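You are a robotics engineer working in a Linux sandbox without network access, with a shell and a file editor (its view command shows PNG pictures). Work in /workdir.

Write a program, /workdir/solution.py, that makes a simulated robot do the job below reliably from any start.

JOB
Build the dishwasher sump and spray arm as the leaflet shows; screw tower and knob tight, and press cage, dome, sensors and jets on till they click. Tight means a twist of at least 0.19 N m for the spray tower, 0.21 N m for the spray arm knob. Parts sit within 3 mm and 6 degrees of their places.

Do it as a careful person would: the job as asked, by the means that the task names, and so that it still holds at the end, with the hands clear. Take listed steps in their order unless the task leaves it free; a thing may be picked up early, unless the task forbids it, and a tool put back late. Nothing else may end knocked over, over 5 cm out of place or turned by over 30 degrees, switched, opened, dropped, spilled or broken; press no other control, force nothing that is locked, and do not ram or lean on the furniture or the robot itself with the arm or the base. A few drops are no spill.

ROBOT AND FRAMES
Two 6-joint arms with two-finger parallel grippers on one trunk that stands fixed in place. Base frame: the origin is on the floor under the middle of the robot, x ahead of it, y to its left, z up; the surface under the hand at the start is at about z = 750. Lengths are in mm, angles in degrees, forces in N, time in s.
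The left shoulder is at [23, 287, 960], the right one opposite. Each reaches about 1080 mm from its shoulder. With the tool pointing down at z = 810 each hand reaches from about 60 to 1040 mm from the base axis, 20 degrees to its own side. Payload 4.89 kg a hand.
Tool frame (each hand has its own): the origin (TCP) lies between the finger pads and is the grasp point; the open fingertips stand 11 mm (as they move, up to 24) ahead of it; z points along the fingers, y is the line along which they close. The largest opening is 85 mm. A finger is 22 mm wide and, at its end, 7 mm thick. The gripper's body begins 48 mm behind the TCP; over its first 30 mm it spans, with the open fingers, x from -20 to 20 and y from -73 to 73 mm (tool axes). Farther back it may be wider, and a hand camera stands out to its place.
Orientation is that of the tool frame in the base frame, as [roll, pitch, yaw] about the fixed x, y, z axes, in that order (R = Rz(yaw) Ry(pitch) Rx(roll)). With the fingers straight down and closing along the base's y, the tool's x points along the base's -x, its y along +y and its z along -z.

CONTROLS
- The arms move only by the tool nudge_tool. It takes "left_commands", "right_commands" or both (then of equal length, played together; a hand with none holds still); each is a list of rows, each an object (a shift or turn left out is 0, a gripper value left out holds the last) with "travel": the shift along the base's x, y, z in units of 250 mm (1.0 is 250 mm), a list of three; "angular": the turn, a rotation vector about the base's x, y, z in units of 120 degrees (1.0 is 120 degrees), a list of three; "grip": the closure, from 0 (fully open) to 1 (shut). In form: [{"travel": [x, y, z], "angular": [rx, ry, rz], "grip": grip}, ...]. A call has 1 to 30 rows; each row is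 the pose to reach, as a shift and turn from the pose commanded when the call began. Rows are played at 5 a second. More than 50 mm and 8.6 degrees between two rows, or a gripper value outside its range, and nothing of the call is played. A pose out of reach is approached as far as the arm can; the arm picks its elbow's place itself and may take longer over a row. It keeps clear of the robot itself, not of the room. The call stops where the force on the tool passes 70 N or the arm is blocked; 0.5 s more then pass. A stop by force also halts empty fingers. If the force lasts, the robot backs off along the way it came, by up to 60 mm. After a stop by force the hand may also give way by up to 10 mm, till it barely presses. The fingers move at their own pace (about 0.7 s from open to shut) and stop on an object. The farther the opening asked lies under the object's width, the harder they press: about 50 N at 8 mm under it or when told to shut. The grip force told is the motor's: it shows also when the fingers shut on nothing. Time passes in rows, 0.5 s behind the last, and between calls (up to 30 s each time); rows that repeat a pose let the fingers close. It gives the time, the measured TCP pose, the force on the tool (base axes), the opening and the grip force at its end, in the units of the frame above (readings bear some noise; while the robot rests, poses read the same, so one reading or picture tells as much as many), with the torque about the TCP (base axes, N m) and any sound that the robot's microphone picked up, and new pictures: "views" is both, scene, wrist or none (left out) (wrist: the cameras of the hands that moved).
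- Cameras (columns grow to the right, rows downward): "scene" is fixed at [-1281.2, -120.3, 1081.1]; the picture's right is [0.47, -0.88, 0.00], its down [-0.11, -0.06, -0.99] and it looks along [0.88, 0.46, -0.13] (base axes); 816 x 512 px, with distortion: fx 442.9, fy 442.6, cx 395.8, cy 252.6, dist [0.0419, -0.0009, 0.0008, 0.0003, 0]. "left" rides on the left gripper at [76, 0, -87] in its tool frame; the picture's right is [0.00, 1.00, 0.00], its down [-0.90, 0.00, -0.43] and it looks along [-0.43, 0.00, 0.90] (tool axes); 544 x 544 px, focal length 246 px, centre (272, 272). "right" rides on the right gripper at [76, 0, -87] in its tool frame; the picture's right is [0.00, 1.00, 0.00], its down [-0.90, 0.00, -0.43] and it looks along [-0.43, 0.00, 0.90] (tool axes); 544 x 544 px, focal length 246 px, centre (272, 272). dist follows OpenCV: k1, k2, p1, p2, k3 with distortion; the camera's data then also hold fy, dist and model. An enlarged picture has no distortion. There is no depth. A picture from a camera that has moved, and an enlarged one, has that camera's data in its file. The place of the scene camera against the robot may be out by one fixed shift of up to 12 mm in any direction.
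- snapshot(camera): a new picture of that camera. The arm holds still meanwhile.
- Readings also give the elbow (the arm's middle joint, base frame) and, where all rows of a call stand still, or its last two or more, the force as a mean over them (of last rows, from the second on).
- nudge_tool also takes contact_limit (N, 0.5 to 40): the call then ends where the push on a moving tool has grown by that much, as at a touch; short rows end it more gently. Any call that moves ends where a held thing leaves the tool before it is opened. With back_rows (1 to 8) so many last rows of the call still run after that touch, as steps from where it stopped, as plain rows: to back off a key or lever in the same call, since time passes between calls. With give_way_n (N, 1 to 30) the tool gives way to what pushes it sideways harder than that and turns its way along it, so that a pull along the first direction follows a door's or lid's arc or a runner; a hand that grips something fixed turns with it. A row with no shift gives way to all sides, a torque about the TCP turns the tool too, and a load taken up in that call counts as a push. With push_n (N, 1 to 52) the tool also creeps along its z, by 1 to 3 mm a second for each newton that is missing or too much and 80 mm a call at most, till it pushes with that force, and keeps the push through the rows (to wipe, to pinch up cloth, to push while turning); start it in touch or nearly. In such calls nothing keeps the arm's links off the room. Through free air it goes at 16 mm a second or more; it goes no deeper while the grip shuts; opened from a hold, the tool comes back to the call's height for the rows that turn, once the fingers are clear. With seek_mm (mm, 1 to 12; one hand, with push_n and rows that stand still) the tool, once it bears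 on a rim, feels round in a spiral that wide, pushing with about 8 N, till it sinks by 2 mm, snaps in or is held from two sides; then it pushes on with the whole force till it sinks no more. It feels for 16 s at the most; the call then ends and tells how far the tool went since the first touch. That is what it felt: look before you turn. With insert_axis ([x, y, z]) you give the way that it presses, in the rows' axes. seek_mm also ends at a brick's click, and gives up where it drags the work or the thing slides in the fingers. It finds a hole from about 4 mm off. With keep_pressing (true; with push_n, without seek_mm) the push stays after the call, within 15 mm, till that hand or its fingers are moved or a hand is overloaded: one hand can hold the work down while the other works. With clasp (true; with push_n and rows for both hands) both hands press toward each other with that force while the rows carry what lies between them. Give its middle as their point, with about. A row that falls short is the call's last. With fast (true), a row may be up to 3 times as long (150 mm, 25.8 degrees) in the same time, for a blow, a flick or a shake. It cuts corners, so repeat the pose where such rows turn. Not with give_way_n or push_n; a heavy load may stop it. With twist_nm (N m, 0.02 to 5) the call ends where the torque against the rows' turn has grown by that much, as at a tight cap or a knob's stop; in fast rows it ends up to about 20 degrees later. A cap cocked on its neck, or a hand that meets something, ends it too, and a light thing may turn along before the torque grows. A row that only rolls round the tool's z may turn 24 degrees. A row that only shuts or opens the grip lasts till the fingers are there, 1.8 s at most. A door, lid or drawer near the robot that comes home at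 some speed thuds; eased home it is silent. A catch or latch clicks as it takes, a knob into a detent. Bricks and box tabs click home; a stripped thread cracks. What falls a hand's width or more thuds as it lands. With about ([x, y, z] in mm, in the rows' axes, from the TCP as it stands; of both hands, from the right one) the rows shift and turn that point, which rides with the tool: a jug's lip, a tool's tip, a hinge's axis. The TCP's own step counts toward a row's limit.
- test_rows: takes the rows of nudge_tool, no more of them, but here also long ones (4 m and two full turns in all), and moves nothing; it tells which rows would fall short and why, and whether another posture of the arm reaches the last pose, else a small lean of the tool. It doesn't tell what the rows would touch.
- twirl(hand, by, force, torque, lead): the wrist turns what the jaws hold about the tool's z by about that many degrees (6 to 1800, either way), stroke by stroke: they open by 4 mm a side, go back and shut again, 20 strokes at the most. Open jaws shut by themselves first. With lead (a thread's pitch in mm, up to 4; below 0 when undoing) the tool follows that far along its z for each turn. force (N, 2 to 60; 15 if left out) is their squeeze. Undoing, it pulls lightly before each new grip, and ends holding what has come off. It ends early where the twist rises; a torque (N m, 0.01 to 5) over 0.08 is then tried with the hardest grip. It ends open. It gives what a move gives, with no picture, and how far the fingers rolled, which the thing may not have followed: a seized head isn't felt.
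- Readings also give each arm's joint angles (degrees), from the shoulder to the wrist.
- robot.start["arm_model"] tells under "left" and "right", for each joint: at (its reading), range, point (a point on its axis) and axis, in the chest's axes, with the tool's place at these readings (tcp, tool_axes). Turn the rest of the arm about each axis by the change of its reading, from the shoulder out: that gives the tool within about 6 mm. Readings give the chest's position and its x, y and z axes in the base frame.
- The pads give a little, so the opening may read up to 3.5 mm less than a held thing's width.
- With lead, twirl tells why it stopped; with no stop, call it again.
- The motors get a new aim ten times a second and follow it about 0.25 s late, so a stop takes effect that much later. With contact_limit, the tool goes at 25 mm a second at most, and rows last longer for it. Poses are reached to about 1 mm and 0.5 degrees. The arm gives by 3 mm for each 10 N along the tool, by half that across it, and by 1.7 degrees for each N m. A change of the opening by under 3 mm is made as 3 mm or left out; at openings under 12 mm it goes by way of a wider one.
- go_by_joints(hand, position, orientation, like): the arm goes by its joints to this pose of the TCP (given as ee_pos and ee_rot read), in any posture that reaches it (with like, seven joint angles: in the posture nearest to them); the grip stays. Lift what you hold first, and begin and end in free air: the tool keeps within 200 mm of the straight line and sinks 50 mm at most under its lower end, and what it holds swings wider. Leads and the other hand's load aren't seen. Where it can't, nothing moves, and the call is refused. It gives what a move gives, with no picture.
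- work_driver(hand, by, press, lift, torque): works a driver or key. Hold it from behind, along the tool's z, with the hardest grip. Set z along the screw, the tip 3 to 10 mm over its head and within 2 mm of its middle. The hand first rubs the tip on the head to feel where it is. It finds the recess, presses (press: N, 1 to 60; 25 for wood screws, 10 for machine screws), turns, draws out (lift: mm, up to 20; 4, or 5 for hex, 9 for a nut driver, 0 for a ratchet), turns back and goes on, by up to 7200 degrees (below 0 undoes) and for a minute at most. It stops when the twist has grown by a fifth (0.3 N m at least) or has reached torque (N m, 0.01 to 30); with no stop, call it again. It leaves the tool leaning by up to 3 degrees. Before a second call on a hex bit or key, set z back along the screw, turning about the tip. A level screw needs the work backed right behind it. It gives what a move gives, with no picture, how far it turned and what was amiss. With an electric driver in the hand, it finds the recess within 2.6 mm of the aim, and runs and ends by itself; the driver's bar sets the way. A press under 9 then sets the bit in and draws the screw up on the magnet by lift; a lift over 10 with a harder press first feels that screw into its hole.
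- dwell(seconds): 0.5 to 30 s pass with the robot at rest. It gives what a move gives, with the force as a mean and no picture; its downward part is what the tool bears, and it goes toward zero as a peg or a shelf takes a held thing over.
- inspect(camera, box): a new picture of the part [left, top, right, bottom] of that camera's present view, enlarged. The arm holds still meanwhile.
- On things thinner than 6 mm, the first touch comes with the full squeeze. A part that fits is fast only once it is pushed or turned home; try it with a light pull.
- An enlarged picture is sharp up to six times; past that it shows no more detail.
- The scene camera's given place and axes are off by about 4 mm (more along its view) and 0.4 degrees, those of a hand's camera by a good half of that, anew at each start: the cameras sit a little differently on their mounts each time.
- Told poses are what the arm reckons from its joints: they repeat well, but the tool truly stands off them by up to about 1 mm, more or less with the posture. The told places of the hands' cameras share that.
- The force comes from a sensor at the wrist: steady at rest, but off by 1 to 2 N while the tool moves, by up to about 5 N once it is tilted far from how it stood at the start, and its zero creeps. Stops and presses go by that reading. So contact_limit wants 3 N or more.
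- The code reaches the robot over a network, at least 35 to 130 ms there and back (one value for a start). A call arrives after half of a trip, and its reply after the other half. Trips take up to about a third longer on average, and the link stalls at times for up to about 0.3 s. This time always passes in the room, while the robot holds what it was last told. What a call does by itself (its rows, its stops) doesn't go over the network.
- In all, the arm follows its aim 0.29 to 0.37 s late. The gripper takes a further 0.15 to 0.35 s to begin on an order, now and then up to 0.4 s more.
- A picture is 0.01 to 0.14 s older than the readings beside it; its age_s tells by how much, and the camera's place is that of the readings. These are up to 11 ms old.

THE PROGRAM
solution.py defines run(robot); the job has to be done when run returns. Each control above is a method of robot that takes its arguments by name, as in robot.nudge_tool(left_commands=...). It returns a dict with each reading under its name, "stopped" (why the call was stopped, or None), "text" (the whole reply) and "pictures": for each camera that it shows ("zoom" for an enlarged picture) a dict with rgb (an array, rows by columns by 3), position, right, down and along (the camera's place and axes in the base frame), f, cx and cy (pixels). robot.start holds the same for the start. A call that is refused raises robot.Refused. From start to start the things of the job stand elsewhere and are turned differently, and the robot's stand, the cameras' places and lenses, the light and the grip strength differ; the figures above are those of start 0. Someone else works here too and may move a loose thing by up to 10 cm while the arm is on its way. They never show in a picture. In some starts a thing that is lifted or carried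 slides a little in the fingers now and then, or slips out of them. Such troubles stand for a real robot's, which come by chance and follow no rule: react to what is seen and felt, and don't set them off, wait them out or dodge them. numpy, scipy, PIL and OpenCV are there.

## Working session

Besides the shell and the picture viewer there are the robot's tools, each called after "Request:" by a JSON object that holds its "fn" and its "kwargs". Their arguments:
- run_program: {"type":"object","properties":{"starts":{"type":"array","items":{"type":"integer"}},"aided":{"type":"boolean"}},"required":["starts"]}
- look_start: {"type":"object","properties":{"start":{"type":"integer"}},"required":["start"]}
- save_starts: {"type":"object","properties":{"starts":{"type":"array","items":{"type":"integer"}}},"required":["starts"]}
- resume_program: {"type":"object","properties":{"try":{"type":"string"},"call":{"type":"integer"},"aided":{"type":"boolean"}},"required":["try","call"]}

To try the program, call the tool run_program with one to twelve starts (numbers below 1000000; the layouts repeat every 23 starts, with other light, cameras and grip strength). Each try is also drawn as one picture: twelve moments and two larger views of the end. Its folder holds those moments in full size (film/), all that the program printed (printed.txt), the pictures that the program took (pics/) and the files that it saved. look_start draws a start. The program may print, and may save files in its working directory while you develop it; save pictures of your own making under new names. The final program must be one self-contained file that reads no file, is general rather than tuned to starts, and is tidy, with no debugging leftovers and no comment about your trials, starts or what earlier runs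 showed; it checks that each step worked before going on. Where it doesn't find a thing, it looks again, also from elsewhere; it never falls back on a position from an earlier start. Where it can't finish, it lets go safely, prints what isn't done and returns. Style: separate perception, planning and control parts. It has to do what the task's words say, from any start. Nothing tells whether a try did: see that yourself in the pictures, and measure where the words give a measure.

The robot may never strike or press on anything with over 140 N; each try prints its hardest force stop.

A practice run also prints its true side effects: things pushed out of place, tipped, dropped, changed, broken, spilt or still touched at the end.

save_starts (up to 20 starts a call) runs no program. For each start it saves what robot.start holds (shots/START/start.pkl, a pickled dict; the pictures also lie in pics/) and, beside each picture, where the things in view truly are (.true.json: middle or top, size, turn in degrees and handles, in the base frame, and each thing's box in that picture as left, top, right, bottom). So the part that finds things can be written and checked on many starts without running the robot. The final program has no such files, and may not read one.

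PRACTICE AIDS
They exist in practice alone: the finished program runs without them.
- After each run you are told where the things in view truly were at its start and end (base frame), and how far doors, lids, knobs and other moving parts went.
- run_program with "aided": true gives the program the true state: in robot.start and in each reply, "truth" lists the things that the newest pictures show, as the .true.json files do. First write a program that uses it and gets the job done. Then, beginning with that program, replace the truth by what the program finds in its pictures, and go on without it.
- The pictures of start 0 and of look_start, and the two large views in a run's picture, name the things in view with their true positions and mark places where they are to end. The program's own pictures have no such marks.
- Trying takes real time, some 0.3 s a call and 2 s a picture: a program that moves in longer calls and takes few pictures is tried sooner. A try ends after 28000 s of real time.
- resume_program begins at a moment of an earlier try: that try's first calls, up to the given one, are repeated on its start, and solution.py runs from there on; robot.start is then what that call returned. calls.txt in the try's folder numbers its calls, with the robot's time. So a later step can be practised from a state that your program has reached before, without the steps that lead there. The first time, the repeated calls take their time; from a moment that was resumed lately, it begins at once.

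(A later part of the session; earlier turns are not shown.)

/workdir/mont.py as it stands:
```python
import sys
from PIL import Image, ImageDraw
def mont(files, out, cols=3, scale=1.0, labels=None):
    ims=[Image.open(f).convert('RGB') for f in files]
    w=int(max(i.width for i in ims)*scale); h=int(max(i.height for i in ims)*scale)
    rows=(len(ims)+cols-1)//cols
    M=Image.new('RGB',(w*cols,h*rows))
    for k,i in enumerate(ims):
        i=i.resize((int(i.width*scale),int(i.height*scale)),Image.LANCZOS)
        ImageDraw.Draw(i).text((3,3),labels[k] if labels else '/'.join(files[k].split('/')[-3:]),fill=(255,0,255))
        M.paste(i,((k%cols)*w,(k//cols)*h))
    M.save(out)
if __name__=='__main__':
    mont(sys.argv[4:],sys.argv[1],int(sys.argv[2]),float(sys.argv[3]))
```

View /workdir/runs/003_start2/pics/000_left.png

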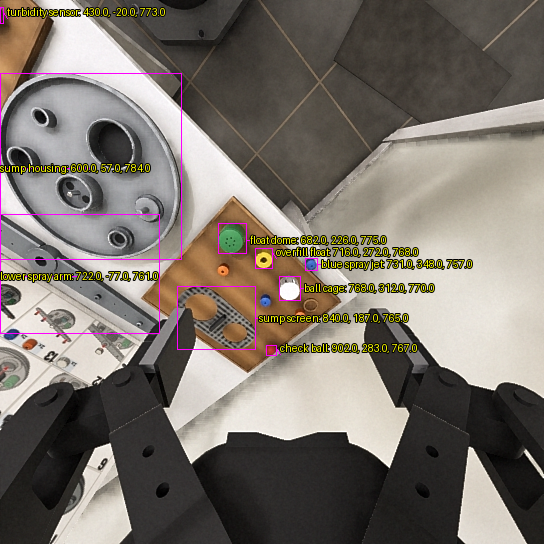

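```bash
cd /workdir; cat > truth.py <<'E'
import json
def truth(s):
    T={}
    for c in ['scene','left','right']:
        for t in json.load(open(f'/workdir/shots/{s}/pics/000_{c}.true.json'))['things']:
            T[t['name']]=t
    return T
E
python3 - <<'E'
from truth import *
import numpy as np
S=list(range(25))+[46]
TT={s:truth(s) for s in S}
names=list(TT[0])
for n in names:
    print(n)
    print('   '+' | '.join(f"{s}:{int(TT[s][n]['centre'][0])},{int(TT[s][n]['centre'][1])},{int(TT[s][n]['centre'][2])} y{int(TT[s][n]['yaw'])}"+(f" T{TT[s][n]['tilt']}" if TT[s][n]['tilt'] else '') if n in TT[s] else f'{s}:-' for s in S))
E
```

```text
sump housing
   0:681,-22,784 y-135 | 1:614,48,784 y-135 | 2:600,57,784 y-138 | 3:612,-12,784 y-135 | 4:651,89,784 y-134 | 5:686,60,784 y-135 | 6:637,158,784 y-137 | 7:706,26,784 y-133 | 8:614,48,784 y-135 | 9:645,-64,784 y-135 | 10:589,80,784 y-132 | 11:623,117,784 y-138 | 12:572,28,784 y-135 | 13:614,111,784 y-136 | 14:637,99,784 y-133 | 15:649,154,784 y-135 | 16:574,87,784 y-134 | 17:684,-14,784 y-132 | 18:587,89,784 y-135 | 19:614,48,784 y-135 | 20:614,48,784 y-135 | 21:634,-39,784 y-135 | 22:644,-48,784 y-134 | 23:681,-22,784 y-135 | 24:614,48,784 y-135 | 46:681,-22,784 y-135
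check ball
   0:903,281,767 y-25 T46 | 1:900,271,767 y103 | 2:902,283,767 y74 | 3:815,305,767 y-34 T119 | 4:853,365,767 y-157 | 5:915,343,767 y-69 | 6:867,458,767 y10 | 7:1002,245,767 y-16 | 8:- | 9:944,181,767 y134 T59 | 10:771,412,767 y31 T77 | 11:942,300,767 y-147 T120 | 12:699,177,767 y102 | 13:817,441,767 y-139 T21 | 14:846,310,767 y106 | 15:843,458,767 y-135 | 16:- | 17:878,281,767 y-135 | 18:854,317,767 y-49 | 19:808,352,767 y-135 | 20:830,348,767 y-49 | 21:943,171,767 y63 | 22:847,154,767 y30 | 23:903,281,767 y-25 T46 | 24:900,271,767 y103 | 46:903,281,767 y-25 T46
overfill float
   0:796,199,768 y-135 | 1:735,284,768 y-147 | 2:716,272,768 y-75 | 3:726,199,768 y-135 | 4:742,316,768 y122 | 5:876,258,768 y165 | 6:949,369,768 y-3 | 7:832,235,768 y-135 | 8:736,279,768 y130 | 9:739,169,768 y87 | 10:682,290,768 y127 | 11:842,411,768 y112 | 12:690,235,768 y-135 | 13:726,341,768 y-135 | 14:761,305,768 y-135 | 15:761,376,768 y-135 | 16:685,321,768 y85 | 17:796,199,768 y-135 | 18:690,305,768 y-135 | 19:757,247,768 y-27 | 20:726,270,768 y-135 | 21:761,164,768 y-135 | 22:902,201,768 y130 | 23:796,199,768 y-135 | 24:735,284,768 y-147 | 46:796,199,768 y-135
sump screen
   0:911,116,765 y-45 | 1:830,179,765 y-57 | 2:840,187,765 y-45 | 3:840,116,765 y-45 | 4:875,222,765 y-45 | 5:911,187,765 y-45 | 6:870,296,765 y-45 | 7:946,151,765 y-45 | 8:840,187,765 y-45 | 9:884,90,765 y-33 | 10:806,220,765 y-45 | 11:840,257,765 y-45 | 12:805,151,765 y-45 | 13:840,257,765 y-45 | 14:875,222,765 y-45 | 15:875,293,765 y-45 | 16:805,222,765 y-45 | 17:911,116,765 y-45 | 18:805,222,765 y-45 | 19:840,187,765 y-45 | 20:840,187,765 y-45 | 21:875,80,765 y-45 | 22:875,80,765 y-45 | 23:911,116,765 y-45 | 24:830,179,765 y-57 | 46:911,116,765 y-45
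diverter disc
   0:395,-224,769 y107 | 1:315,-161,769 y147 | 2:320,-136,769 y-135 | 3:315,-192,769 y-24 | 4:361,-77,769 y-143 | 5:391,-112,769 y-21 | 6:361,-47,769 y66 | 7:437,-151,769 y-15 | 8:316,-158,769 y-24 | 9:355,-242,769 y-135 | 10:255,-104,769 y75 | 11:312,-47,769 y117 | 12:371,-78,768 y111 | 13:320,-65,769 y-135 | 14:341,-116,769 y0 | 15:332,-28,769 y-166 | 16:311,-71,768 y-124 | 17:390,-206,769 y-135 | 18:282,-107,769 y-96 | 19:339,-109,768 y163 | 20:320,-136,769 y-135 | 21:354,-215,769 y172 | 22:339,-240,769 y-176 | 23:395,-224,769 y107 | 24:315,-161,769 y147 | 46:395,-224,769 y107
fine filter
   0:551,-255,775 y-135 | 1:481,-184,775 y-135 | 2:481,-184,775 y-135 | 3:481,-255,775 y-135 | 4:516,-149,775 y-135 | 5:552,-185,775 y-135 | 6:506,-69,775 y80 | 7:573,-199,775 y136 | 8:481,-184,775 y-135 | 9:526,-300,775 y154 | 10:340,-132,775 y-25 | 11:481,-113,775 y-135 | 12:424,-217,775 y-32 | 13:481,-113,775 y-135 | 14:516,-149,775 y-135 | 15:516,-78,775 y-135 | 16:439,-143,775 y-136 | 17:552,-255,775 y-135 | 18:455,-151,775 y-167 | 19:489,-178,775 y117 | 20:481,-184,775 y-135 | 21:516,-290,775 y-135 | 22:519,-277,775 y-133 | 23:551,-255,775 y-135 | 24:481,-184,775 y-135 | 46:551,-255,775 y-135
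coarse filter
   0:487,-329,782 y90 | 1:423,-242,782 y-135 | 2:423,-242,782 y-135 | 3:423,-313,782 y-135 | 4:458,-207,782 y-135 | 5:495,-243,782 y-135 | 6:445,-148,782 y165 | 7:542,-284,782 y-42 | 8:423,-242,782 y-135 | 9:410,-283,782 y-45 | 10:388,-223,782 y-161 | 11:377,-152,782 y151 | 12:294,-208,782 y66 | 13:423,-171,782 y-135 | 14:458,-207,782 y-135 | 15:458,-136,782 y-135 | 16:378,-214,782 y-177 | 17:494,-313,782 y-135 | 18:389,-199,782 y-137 | 19:399,-245,782 y-57 | 20:423,-242,782 y-135 | 21:458,-348,782 y-135 | 22:431,-333,782 y-115 | 23:487,-329,782 y90 | 24:423,-242,782 y-135 | 46:487,-329,782 y90
arm bearing ring
   0:515,-151,762 y-34 | 1:457,-95,762 y-135 | 2:457,-95,762 y-135 | 3:377,-178,762 y136 | 4:492,-60,762 y-135 | 5:528,-96,762 y-135 | 6:430,18,762 y50 | 7:561,-116,762 y-152 | 8:457,-95,762 y-135 | 9:492,-201,762 y-135 | 10:421,-59,762 y-135 | 11:457,-24,762 y-135 | 12:421,-130,762 y-135 | 13:457,-24,762 y-135 | 14:492,-60,762 y-135 | 15:414,1,762 y18 | 16:417,-53,762 y-136 | 17:456,-179,762 y-127 | 18:412,-41,762 y-82 | 19:457,-95,762 y-135 | 20:457,-95,762 y-135 | 21:500,-212,762 y38 | 22:492,-189,762 y-133 | 23:515,-151,762 y-34 | 24:457,-95,762 y-135 | 46:515,-151,762 y-34
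lower spray arm
   0:799,-137,761 y-135 | 1:728,-67,761 y-135 | 2:722,-77,761 y-134 | 3:723,-142,761 y-135 | 4:764,-31,761 y-135 | 5:787,-93,761 y-136 | 6:745,12,761 y-134 | 7:871,-77,761 y-135 | 8:728,-67,761 y-135 | 9:764,-173,761 y-135 | 10:693,-31,761 y-135 | 11:728,4,761 y-135 | 12:693,-102,761 y-135 | 13:722,1,761 y-136 | 14:764,-31,761 y-135 | 15:764,39,761 y-135 | 16:727,2,761 y-135 | 17:799,-137,761 y-135 | 18:693,-31,761 y-135 | 19:728,-67,761 y-135 | 20:747,-52,761 y-135 | 21:763,-176,761 y-134 | 22:764,-173,761 y-135 | 23:799,-137,761 y-135 | 24:728,-67,761 y-135 | 46:799,-137,761 y-135
ball cage
   0:881,195,770 y-72 | 1:782,339,770 y157 | 2:768,312,770 y-135 | 3:758,260,770 y-117 | 4:803,348,770 y-135 | 5:792,294,770 y75 | 6:778,424,770 y125 | 7:874,277,770 y-135 | 8:768,312,770 y-135 | 9:787,198,770 y-123 | 10:724,330,770 y63 | 11:793,392,770 y-137 | 12:733,277,770 y-135 | 13:768,383,770 y-135 | 14:803,348,770 y-135 | 15:815,427,770 y133 | 16:733,348,770 y-135 | 17:839,242,770 y-135 | 18:733,348,770 y-135 | 19:768,312,770 y-135 | 20:768,312,770 y-135 | 21:803,206,770 y-135 | 22:808,191,770 y-17 | 23:881,195,770 y-72 | 24:782,339,770 y157 | 46:881,195,770 y-72
float dome
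   0:752,155,775 y-135 | 1:683,250,775 y-147 | 2:682,226,775 y-135 | 3:682,155,775 y-135 | 4:766,235,775 y139 | 5:752,226,775 y-135 | 6:712,335,775 y-135 | 7:788,191,775 y-135 | 8:682,226,775 y-135 | 9:721,96,775 y-123 | 10:648,259,775 y-135 | 11:699,334,775 y-41 | 12:646,191,775 y-135 | 13:682,297,775 y-135 | 14:717,261,775 y-135 | 15:717,332,775 y-135 | 16:646,261,775 y-135 | 17:752,156,775 y-135 | 18:646,261,775 y-135 | 19:682,226,775 y-135 | 20:682,226,775 y-135 | 21:728,133,775 y45 | 22:736,117,775 y-77 | 23:752,155,775 y-135 | 24:683,250,775 y-147 | 46:752,155,775 y-135
turbidity sensor
   0:472,-112,773 y-179 | 1:343,-115,773 y-125 | 2:430,-20,773 y-135 | 3:352,-98,766 y-78 T2 | 4:465,15,773 y-135 | 5:500,-21,773 y-135 | 6:470,67,773 y77 | 7:513,-86,773 y-13 | 8:430,-20,773 y-135 | 9:456,-148,773 y-3 | 10:385,-16,773 y136 | 11:409,59,773 y127 | 12:309,-108,773 y-142 | 13:430,51,773 y-135 | 14:349,-14,765 y64 | 15:465,86,773 y-135 | 16:347,4,773 y172 | 17:472,-111,773 y-176 | 18:403,22,773 y-137 | 19:430,-20,773 y-135 | 20:390,-65,773 y-143 | 21:451,-139,773 y25 | 22:463,-115,773 y-133 | 23:472,-112,773 y-179 | 24:343,-115,773 y-125 | 46:472,-112,773 y-179
heat sensor
   0:310,-189,762 y137 T180 | 1:305,-55,759 y168 T90 | 2:373,-76,770 y-135 | 3:472,-356,759 y-65 T90 | 4:411,40,759 y163 T90 | 5:453,7,759 y124 T90 | 6:366,18,767 y-152 T90 | 7:631,-225,767 y-97 T90 | 8:334,-37,759 y96 T90 | 9:409,-183,770 y-135 | 10:308,22,762 y137 T180 | 11:373,13,767 y-63 T90 | 12:- | 13:409,12,767 y174 T90 | 14:410,-74,767 y-112 T90 | 15:435,49,767 y-165 T90 | 16:- | 17:331,-183,759 y120 T90 | 18:299,-7,759 y109 T90 | 19:415,-59,767 y-5 T90 | 20:320,-211,763 y-144 T123 | 21:404,-165,767 y-88 T90 | 22:408,-173,770 y-133 | 23:310,-189,762 y137 T180 | 24:305,-55,759 y168 T90 | 46:310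,-189,762 y137 T180
spray tower
   0:609,-197,797 y-135 | 1:539,-126,797 y-135 | 2:539,-126,797 y-135 | 3:539,-197,797 y-135 | 4:574,-91,797 y-135 | 5:610,-126,797 y-135 | 6:574,-20,797 y-135 | 7:645,-161,797 y-135 | 8:539,-126,797 y-135 | 9:574,-232,797 y-135 | 10:503,-91,797 y-135 | 11:502,-50,778 y-152 T109 | 12:503,-161,797 y-135 | 13:539,-55,797 y-135 | 14:574,-91,797 y-135 | 15:574,-20,797 y-135 | 16:498,-86,797 y-136 | 17:610,-197,797 y-135 | 18:508,-87,797 y-137 | 19:539,-126,797 y-135 | 20:539,-126,797 y-135 | 21:574,-232,797 y-135 | 22:575,-217,797 y-133 | 23:609,-197,797 y-135 | 24:539,-126,797 y-135 | 46:609,-197,797 y-135
spray arm knob
   0:491,-204,766 y65 | 1:399,-153,766 y-135 | 2:372,-191,766 y-20 | 3:399,-224,766 y-135 | 4:433,-140,766 y-94 | 5:478,-117,766 y33 | 6:434,-47,766 y-135 | 7:505,-188,766 y-135 | 8:378,-134,766 y94 | 9:445,-230,766 y136 | 10:369,-71,766 y48 | 11:399,-82,766 y-135 | 12:363,-188,766 y-135 | 13:395,-62,766 y-69 | 14:414,-154,766 y137 | 15:457,-40,766 y-122 | 16:381,-88,766 y-134 | 17:439,-248,766 y-60 | 18:384,-113,766 y23 | 19:399,-153,766 y-135 | 20:375,-183,766 y-144 | 21:412,-265,766 y-175 | 22:436,-248,766 y-133 | 23:491,-204,766 y65 | 24:399,-153,766 y-135 | 46:491,-204,766 y65
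blue spray jet
   0:844,168,765 y54 | 1:861,323,765 y28 | 2:731,348,757 y-56 | 3:828,264,765 y-56 | 4:930,310,765 y131 | 5:859,314,765 y-143 | 6:728,381,765 y-94 | 7:891,334,765 y-140 | 8:764,227,765 y-135 | 9:862,236,765 y-173 | 10:795,365,765 y-48 | 11:763,330,765 y-38 | 12:863,242,765 y57 | 13:841,374,765 y-135 | 14:872,363,765 y-152 | 15:914,409,765 y172 | 16:715,276,765 y32 | 17:928,242,765 y118 | 18:784,356,765 y-8 | 19:731,348,757 y130 | 20:731,350,757 y-131 | 21:881,271,757 y-170 | 22:874,233,765 y-140 | 23:844,168,765 y54 | 24:861,323,765 y28 | 46:844,168,765 y54
```

```bash
cd /workdir; cat > dev.py <<'E'
import numpy as np, math
from scipy.spatial.transform import Rotation as Rot
def R_of(rpy): return Rot.from_euler('xyz',rpy,degrees=True).as_matrix()
def rpy_of(R): return Rot.from_matrix(R).as_euler('xyz',degrees=True)
def Rz(a): return Rot.from_euler('z',a,degrees=True).as_matrix()
def Ry(a): return Rot.from_euler('y',a,degrees=True).as_matrix()
def Rx(a): return Rot.from_euler('x',a,degrees=True).as_matrix()
DOWN=np.diag([-1.,1.,-1.])
def down(yaw=0,pitch=0): return Rz(yaw)@Ry(-pitch)@DOWN   # pitch>0: fingers point forward
class Arm:
    def __init__(s,robot,side):
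        s.r=robot; s.side=side; s.last=robot.start
        s.p=np.array(robot.start[side+'_ee_pos'],float); s.R=R_of(robot.start[side+'_ee_rot'])
    def upd(s,rep):
        s.last=rep
        s.p=np.array(rep[s.side+'_ee_pos'],float); s.R=R_of(rep[s.side+'_ee_rot'])
    def move(s,p=None,R=None,grip=None,step=40,astep=8,hold=0,**kw):
        p=s.p if p is None else np.array(p,float); R=s.R if R is None else R
        d=p-s.p; rv=Rot.from_matrix(R@s.R.T).as_rotvec(degrees=True)
        n=max(1,math.ceil(np.linalg.norm(d)/step),math.ceil(np.linalg.norm(rv)/astep))
        assert n+hold<=30
        rows=[]
        for k in list(range(1,n+1))+[n]*hold:
            r={'travel':list(d*k/n/250),'angular':list(rv*k/n/120)}
            if grip is not None: r['grip']=grip
            rows.append(r)
        rep=s.r.nudge_tool(**{s.side+'_commands':rows},**kw)
        s.upd(rep)
        print(s.side,'->',p.round(1),'got',s.p,rep[s.side+'_ee_rot'],'F',rep[s.side+'_wrist_force'],'w',rep[s.side+'_grip_width'],'stop',rep['stopped'],'t',rep['t'])
        return rep
E
cat > solution.py <<'E'
import sys; sys.path.insert(0,'/workdir')
from dev import *
def run(robot):
    R=Arm(robot,'right'); L=Arm(robot,'left')
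    R.move([720,-70,1060],down(-45,10))
    rep=robot.snapshot(camera='right'); print(rep['text'])
    R.move([740,-90,1080],down(-45,35))
    rep=robot.snapshot(camera='right')
    rep=robot.inspect(camera='right',box=[100,0,444,344]); print(rep['text']); print({k:v for k,v in rep['pictures']['zoom'].items() if k!='rgb'},rep['pictures']['zoom']['rgb'].shape)
    rep=robot.inspect(camera='scene',box=[500,170,800,320])
E
```

```text
(no output)
```

Request:
{"fn": "run_program", "kwargs": {"starts": [0]}}

```text
start 0: the program ran to its end; ended at 5 s after 6 calls; force stops 0; side effects: none; picture: runs/004_start0/film.png
truly, at the start (base frame, mm): sump housing middle [681.0, -22.0, 784.0], turned -135.0 degrees; check ball middle [903.0, 281.0, 767.0], turned -25.0 degrees; overfill float middle [796.0, 199.0, 768.0], turned -135.0 degrees; sump screen middle [911.0, 116.0, 765.0], turned -45.0 degrees; diverter disc middle [395.0, -224.0, 769.0], turned 107.0 degrees; fine filter middle [551.0, -255.0, 775.0], turned -135.0 degrees; coarse filter middle [487.0, -329.0, 782.0], turned 90.0 degrees; arm bearing ring middle [515.0, -151.0, 762.0], turned -34.0 degrees; lower spray arm middle [799.0, -137.0, 761.0], turned -135.0 degrees; ball cage middle [881.0, 195.0, 770.0], turned -72.0 degrees; float dome middle [752.0, 155.0, 775.0], turned -135.0 degrees; turbidity sensor middle [472.0, -112.0, 773.0], turned -179.0 degrees; heat sensor middle [310.0, -189.0, 762.0], turned 137.0 degrees; spray tower middle [609.0, -197.0, 797.0], turned -135.0 degrees; spray arm knob middle [491.0, -204.0, 766.0], turned 65.0 degrees; blue spray jet middle [844.0, 168.0, 765.0], turned 54.0 degrees
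truly, at the end (base frame, mm): sump housing middle [681.0, -22.0, 784.0], turned -135.0 degrees; check ball middle [903.0, 281.0, 767.0], turned -25.0 degrees; overfill float middle [796.0, 199.0, 768.0], turned -135.0 degrees; sump screen middle [911.0, 116.0, 765.0], turned -45.0 degrees; diverter disc middle [395.0, -224.0, 769.0], turned 107.0 degrees; fine filter middle [551.0, -255.0, 775.0], turned -135.0 degrees; coarse filter middle [487.0, -329.0, 782.0], turned 90.0 degrees; arm bearing ring middle [515.0, -151.0, 762.0], turned -34.0 degrees; lower spray arm middle [799.0, -137.0, 761.0], turned -135.0 degrees; ball cage middle [881.0, 195.0, 770.0], turned -72.0 degrees; float dome middle [752.0, 155.0, 775.0], turned -135.0 degrees; turbidity sensor middle [472.0, -112.0, 773.0], turned -179.0 degrees; heat sensor middle [310.0, -189.0, 762.0], turned 137.0 degrees; spray tower middle [609.0, -197.0, 797.0], turned -135.0 degrees; spray arm knob middle [491.0, -204.0, 766.0], turned 65.0 degrees; blue spray jet middle [844.0, 168.0, 765.0], turned 54.0 degrees
right -> [ 720.  -70. 1060.] got [ 719.7  -69.8 1059.7] [-180.0, 10.1, 134.9] F [-0.7, -0.1, 0.3] w 85.2 stop None t 2.4
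taken
right -> [ 740.  -90. 1080.] got [ 740.3  -89.6 1080.2] [-179.9, 34.5, 135.2] F [-1.7, 0.5, 0.3] w 85.2 stop None t 4.1
1.58 times; it has an f, cx and cy of its own
{'position': array([ 660.9,  -11.7, 1108.5]), 'right': array([ 0.7053,  0.7089, -0.0034]), 'down': array([ 0.3565, -0.3506,  0.866 ]), 'along': array([ 0.6127, -0.612 , -0.5   ]), 'f': 389.6, 'cx': 272.0, 'cy': 430.1, 'age_s': 0.074} (544, 544, 3)
```

```bash
cd /workdir; ls -R runs/004_start0; cat runs/004_start0/calls.txt
```

```text
runs/004_start0:
calls.txt
film
film.png
pics
printed.txt
solution.py

runs/004_start0/film:
00_0s.png
01_0s.png
02_0s.png
03_0s.png
04_0s.png
05_0s.png
06_5s.png
07_5s.png
08_5s.png
09_5s.png
10_5s.png
11_5s.png

runs/004_start0/pics:
000_left.json
000_left.png
000_right.json
000_right.png
000_scene.json
000_scene.png
002_right.json
002_right.png
004_right.json
004_right.png
005_zoom.json
005_zoom.png
006_zoom.json
006_zoom.png
1 2.4 s nudge_tool
2 2.5 s snapshot
3 4.1 s nudge_tool
4 4.2 s snapshot
5 4.3 s inspect
6 4.5 s inspect
```

View /workdir/runs/004_start0/film.png

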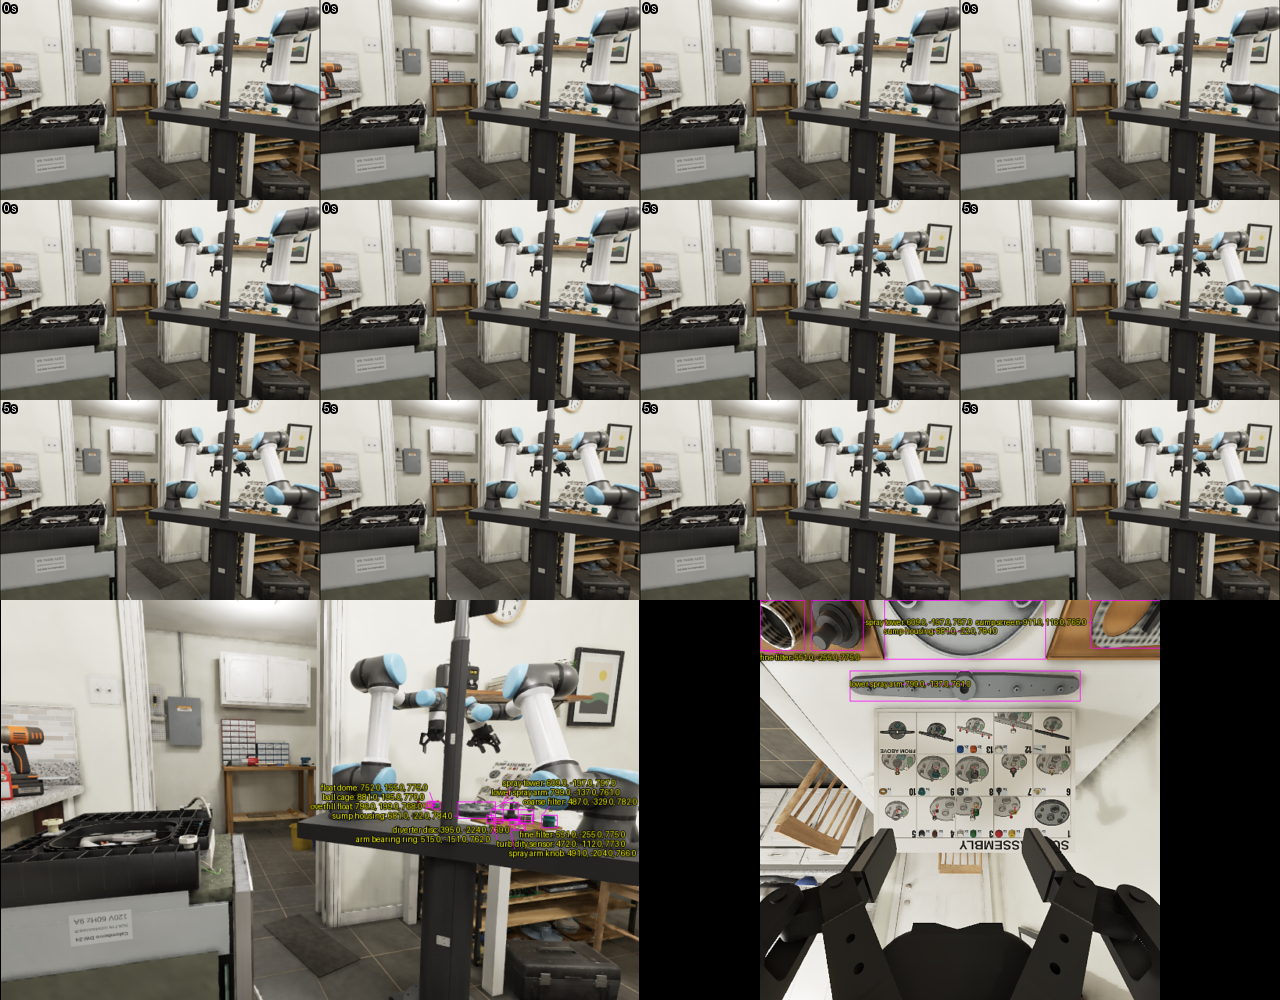

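```bash
cd /workdir; cat > solution.py <<'E'
import sys; sys.path.insert(0,'/workdir')
from dev import *
def run(robot):
    R=Arm(robot,'right'); L=Arm(robot,'left')
    R.move([720,-70,1060],down(-45,10))
    R.move([740,-90,1080],down(-45,35))
    R.move([770,-120,1060],down(-45,45))
    rep=robot.snapshot(camera='right')
    import json
    for y in (60,140,220):
        for x in (120,210,300,390):
            rep=robot.inspect(camera='right',box=[x,y,x+100,y+100])
E
```

```text
(no output)
```

Request:
{"fn": "run_program", "kwargs": {"starts": [0]}}

```text
start 0: the program ran to its end; ended at 7 s after 16 calls; force stops 0; side effects: none; picture: runs/005_start0/film.png
truly, at the start (base frame, mm): sump housing middle [681.0, -22.0, 784.0], turned -135.0 degrees; check ball middle [903.0, 281.0, 767.0], turned -25.0 degrees; overfill float middle [796.0, 199.0, 768.0], turned -135.0 degrees; sump screen middle [911.0, 116.0, 765.0], turned -45.0 degrees; diverter disc middle [395.0, -224.0, 769.0], turned 107.0 degrees; fine filter middle [551.0, -255.0, 775.0], turned -135.0 degrees; coarse filter middle [487.0, -329.0, 782.0], turned 90.0 degrees; arm bearing ring middle [515.0, -151.0, 762.0], turned -34.0 degrees; lower spray arm middle [799.0, -137.0, 761.0], turned -135.0 degrees; ball cage middle [881.0, 195.0, 770.0], turned -72.0 degrees; float dome middle [752.0, 155.0, 775.0], turned -135.0 degrees; turbidity sensor middle [472.0, -112.0, 773.0], turned -179.0 degrees; heat sensor middle [310.0, -189.0, 762.0], turned 137.0 degrees; spray tower middle [609.0, -197.0, 797.0], turned -135.0 degrees; spray arm knob middle [491.0, -204.0, 766.0], turned 65.0 degrees; blue spray jet middle [844.0, 168.0, 765.0], turned 54.0 degrees
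truly, at the end (base frame, mm): sump housing middle [681.0, -22.0, 784.0], turned -135.0 degrees; check ball middle [903.0, 281.0, 767.0], turned -25.0 degrees; overfill float middle [796.0, 199.0, 768.0], turned -135.0 degrees; sump screen middle [911.0, 116.0, 765.0], turned -45.0 degrees; diverter disc middle [395.0, -224.0, 769.0], turned 107.0 degrees; fine filter middle [551.0, -255.0, 775.0], turned -135.0 degrees; coarse filter middle [487.0, -329.0, 782.0], turned 90.0 degrees; arm bearing ring middle [515.0, -151.0, 762.0], turned -34.0 degrees; lower spray arm middle [799.0, -137.0, 761.0], turned -135.0 degrees; ball cage middle [881.0, 195.0, 770.0], turned -72.0 degrees; float dome middle [752.0, 155.0, 775.0], turned -135.0 degrees; turbidity sensor middle [472.0, -112.0, 773.0], turned -179.0 degrees; heat sensor middle [310.0, -189.0, 762.0], turned 137.0 degrees; spray tower middle [609.0, -197.0, 797.0], turned -135.0 degrees; spray arm knob middle [491.0, -204.0, 766.0], turned 65.0 degrees; blue spray jet middle [844.0, 168.0, 765.0], turned 54.0 degrees
right -> [ 720.  -70. 1060.] got [ 719.7  -69.8 1059.7] [-180.0, 10.1, 134.9] F [-0.7, -0.1, 0.3] w 85.2 stop None t 2.4
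right -> [ 740.  -90. 1080.] got [ 739.9  -90.5 1080.4] [-179.9, 34.8, 135.1] F [-1.1, 0.7, 0.6] w 85.2 stop None t 4.0
right -> [ 770. -120. 1060.] got [ 770.7 -119.7 1059.6] [-180.0, 45.1, 135.1] F [-1.6, 1.2, 0.0] w 85.2 stop None t 5.2
```

```bash
cd /workdir; python3 - <<'E'
import cv2,numpy as np,json,glob
d='runs/005_start0/pics/'
c0=json.load(open(d+'004_right.json'))
S=5.44
M=np.zeros((int(260*S)+2,int(370*S)+2,3),np.uint8)
k=5
for y in (60,140,220):
    for x in (120,210,300,390):
        im=cv2.imread(d+f'{k:03d}_zoom.png');k+=1
        X=int((x-120)*S);Y=int((y-60)*S)
        M[Y:Y+544,X:X+544]=im
cv2.imwrite('tmp/leaf.png',M[::-1,::-1])
E
```

```text
Traceback (most recent call last):
  File "<stdin>", line 3, in <module>
FileNotFoundError: [Errno 2] No such file or directory: 'runs/005_start0/pics/004_right.json'
```

View /workdir/tmp/leaf.png

```text
The path /workdir/tmp/leaf.png does not exist. Please provide a valid path.
```

```bash
cd /workdir; ls runs/005_start0/pics; python3 - <<'E'
import cv2,numpy as np,json,glob
d='runs/005_start0/pics/'
fs=sorted(glob.glob(d+'*zoom.png'))
S=5.44
M=np.zeros((int(260*S)+2,int(370*S)+2,3),np.uint8)
k=0
for y in (60,140,220):
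    for x in (120,210,300,390):
        im=cv2.imread(fs[k]);k+=1
        X=int((x-120)*S);Y=int((y-60)*S)
        M[Y:Y+544,X:X+544]=im
cv2.imwrite('tmp/leaf.png',M[::-1,::-1])
E
```

```text
000_left.json
000_left.png
000_right.json
000_right.png
000_scene.json
000_scene.png
005_right.json
005_right.png
006_zoom.json
006_zoom.png
007_zoom.json
007_zoom.png
008_zoom.json
008_zoom.png
009_zoom.json
009_zoom.png
010_zoom.json
010_zoom.png
011_zoom.json
011_zoom.png
012_zoom.json
012_zoom.png
013_zoom.json
013_zoom.png
014_zoom.json
014_zoom.png
015_zoom.json
015_zoom.png
016_zoom.json
016_zoom.png
017_zoom.json
017_zoom.png
```

View /workdir/tmp/leaf.png

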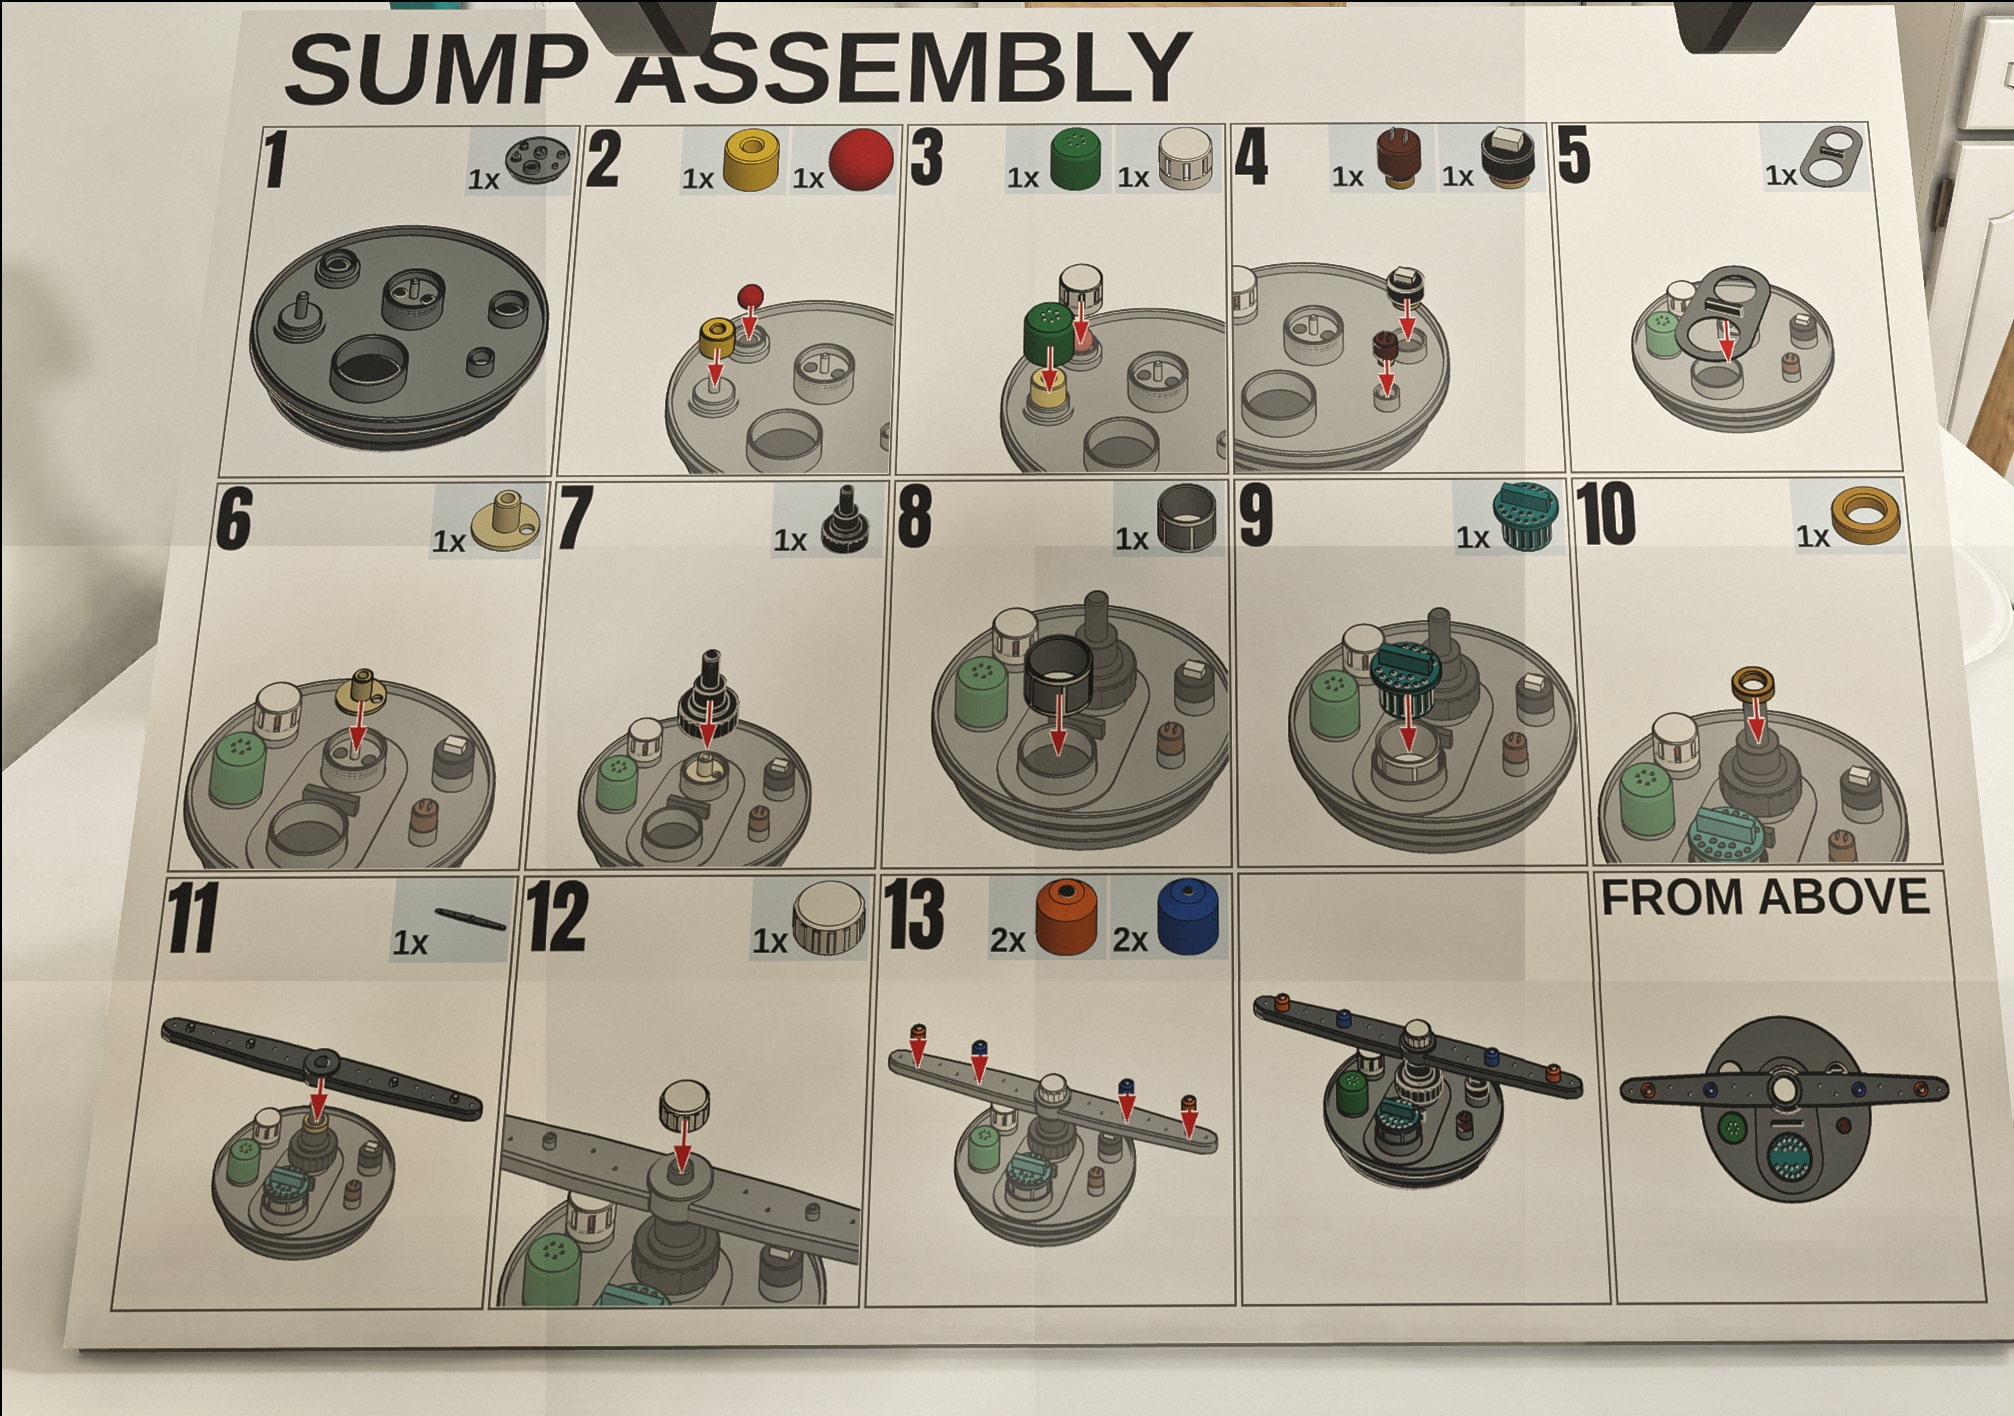

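```bash
cd /workdir; cat >> dev.py <<'E'
def proj(pic,P):
    d=np.asarray(P,float)-np.asarray(pic['position']); z=d@np.asarray(pic['along'])
    return np.stack([pic['cx']+pic['f']*(d@np.asarray(pic['right']))/z, pic['cy']+pic['f']*(d@np.asarray(pic['down']))/z],-1)
CAM=np.array([76.,0,-87]); CAX=np.array([[0,1,0],[-0.9035,0,-0.4285],[-0.4285,0,0.9035]])
def campic(a):
    ax=CAX@a.R.T
    return dict(position=a.p+a.R@CAM,right=ax[0],down=ax[1],along=ax[2],f=246.4,cx=272,cy=272)
def zoom(a,P,r):
    c=campic(a); uv=proj(c,P); z=(np.asarray(P)-c['position'])@c['along']; h=max(45,246.4*r/z)
    h=min(h,272)
    uv=np.clip(uv,h,544-h)
    return a.r.inspect(camera=a.side,box=[int(uv[0]-h),int(uv[1]-h),int(uv[0]+h),int(uv[1]+h)])['pictures']['zoom']
def look(a,P,dist,yaw,elev_off,off=15):
    """camera at dist from P, the ray tilted elev_off from vertical; P appears `off` deg above picture centre"""
    R=down(yaw,elev_off+off-25.37)
    ray=Rz(yaw)@np.array([np.sin(np.radians(elev_off)),0,-np.cos(np.radians(elev_off))])
    cam=np.asarray(P)-ray*dist
    a.move(cam-R@CAM,R,hold=1)
E
cat > solution.py <<'E'
import sys; sys.path.insert(0,'/workdir')
from dev import *
def run(robot):
    R=Arm(robot,'right'); L=Arm(robot,'left')
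    L.move([500,400,1050])
    H=np.array([614,48,795.])
    look(R,H,260,-45,0,off=20); zoom(R,H,120)
    look(R,H,240,-45,45,off=15); zoom(R,H,120)
    look(R,H,240,45,50,off=15); zoom(R,H,120)
    R.move(R.p+[0,0,40])
    look(R,H,260,0,20,off=15)
    look(R,H,260,-45,70,off=-10); zoom(R,H,120)
    R.move(R.p+[0,0,100])
    look(R,[440,-130,770],260,-45,0,off=20); zoom(R,[440,-130,770],150)
    R.move([450,-350,1050],down(0))
    look(L,[780,250,765],230,0,0,off=20); zoom(L,[780,250,765],140)
E
```

```text
(no output)
```

Request:
{"fn": "run_program", "kwargs": {"starts": [20]}}

```text
start 20: the program ran to its end; ended at 25 s after 17 calls; force stops 0; side effects: none; picture: runs/006_start20/film.png
truly, at the start (base frame, mm): sump housing middle [614.0, 48.0, 784.0], turned -135.0 degrees; check ball middle [830.0, 348.0, 767.0], turned -49.0 degrees; overfill float middle [726.0, 270.0, 768.0], turned -135.0 degrees; sump screen middle [840.0, 187.0, 765.0], turned -45.0 degrees; diverter disc middle [320.0, -136.0, 769.0], turned -135.0 degrees; fine filter middle [481.0, -184.0, 775.0], turned -135.0 degrees; coarse filter middle [423.0, -242.0, 782.0], turned -135.0 degrees; arm bearing ring middle [457.0, -95.0, 762.0], turned -135.0 degrees; lower spray arm middle [747.0, -52.0, 761.0], turned -135.0 degrees; ball cage middle [768.0, 312.0, 770.0], turned -135.0 degrees; float dome middle [682.0, 226.0, 775.0], turned -135.0 degrees; turbidity sensor middle [390.0, -65.0, 773.0], turned -143.0 degrees; heat sensor middle [320.0, -211.0, 763.0], turned -144.0 degrees; spray tower middle [539.0, -126.0, 797.0], turned -135.0 degrees; spray arm knob middle [375.0, -183.0, 766.0], turned -144.0 degrees; blue spray jet middle [731.0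, 350.0, 757.0], turned -131.0 degrees
truly, at the end (base frame, mm): sump housing middle [614.0, 48.0, 784.0], turned -135.0 degrees; check ball middle [830.0, 348.0, 767.0], turned -49.0 degrees; overfill float middle [726.0, 270.0, 768.0], turned -135.0 degrees; sump screen middle [840.0, 187.0, 765.0], turned -45.0 degrees; diverter disc middle [320.0, -136.0, 769.0], turned -135.0 degrees; fine filter middle [481.0, -184.0, 775.0], turned -135.0 degrees; coarse filter middle [423.0, -242.0, 782.0], turned -135.0 degrees; arm bearing ring middle [457.0, -95.0, 762.0], turned -135.0 degrees; lower spray arm middle [747.0, -52.0, 761.0], turned -135.0 degrees; ball cage middle [768.0, 312.0, 770.0], turned -135.0 degrees; float dome middle [682.0, 226.0, 775.0], turned -135.0 degrees; turbidity sensor middle [390.0, -65.0, 773.0], turned -143.0 degrees; heat sensor middle [320.0, -211.0, 763.0], turned -144.0 degrees; spray tower middle [539.0, -126.0, 797.0], turned -135.0 degrees; spray arm knob middle [375.0, -183.0, 766.0], turned -144.0 degrees; blue spray jet middle [731.0, 350.0, 757.0], turned -131.0 degrees
left -> [ 500.  400. 1050.] got [ 499.3  400.3 1049.5] [-179.7, 0.0, 180.0] F [-0.1, -0.9, 0.1] w 85.2 stop None t 1.7
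right -> [6.617e+02 3.000e-01 9.613e+02] got [6.616e+02 3.000e-01 9.607e+02] [-179.8, -5.4, 135.0] F [0.2, -0.3, 0.1] w 85.2 stop None t 4.1
right -> [573.2  88.8 936.3] got [573.2  89.  937. ] [179.8, 34.6, 135.4] F [-0.1, 0.7, 0.3] w 85.2 stop None t 6.4
right -> [564.6  -1.4 930.7] got [564.3  -1.6 931.4] [-180.0, 39.8, -135.2] F [0.6, 1.0, 0.8] w 85.2 stop None t 9.7
right -> [564.3  -1.6 971.4] got [564.4  -1.6 970. ] [-180.0, 39.7, -135.3] F [0.7, 1.0, 0.4] w 85.2 stop None t 10.8
right -> [614.6  48.  966.3] got [614.6  48.  966.3] [180.0, 9.6, -179.9] F [-0.5, 0.2, 0.4] w 85.2 stop None t 13.0
right -> [520.4 141.6 855.5] got [520.6 141.2 855.7] [179.8, 34.8, 134.7] F [0.0, 0.2, 0.8] w 85.2 stop None t 15.3
right -> [520.6 141.2 955.7] got [520.6 141.2 955.9] [179.8, 34.7, 134.8] F [-0.7, 0.2, -0.1] w 85.2 stop None t 16.6
right -> [ 487.7 -177.7  936.3] got [ 487.8 -177.2  936.5] [-179.9, -5.6, 135.1] F [0.0, 0.2, -0.3] w 85.2 stop None t 19.3
right -> [ 450. -350. 1050.] got [ 450.  -350.1 1050.2] [-179.9, 0.1, 179.9] F [0.1, 0.2, 0.1] w 85.2 stop None t 21.4
left -> [847.5 250.  901.3] got [848.7 250.8 901.8] [179.6, -5.3, -179.9] F [-0.5, 0.2, 0.0] w 85.2 stop None t 25.3
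```

```bash
cd /workdir; python3 mont.py tmp/m1.png 3 1.15 runs/006_start20/pics/*zoom.png
```

```text
(no output)
```

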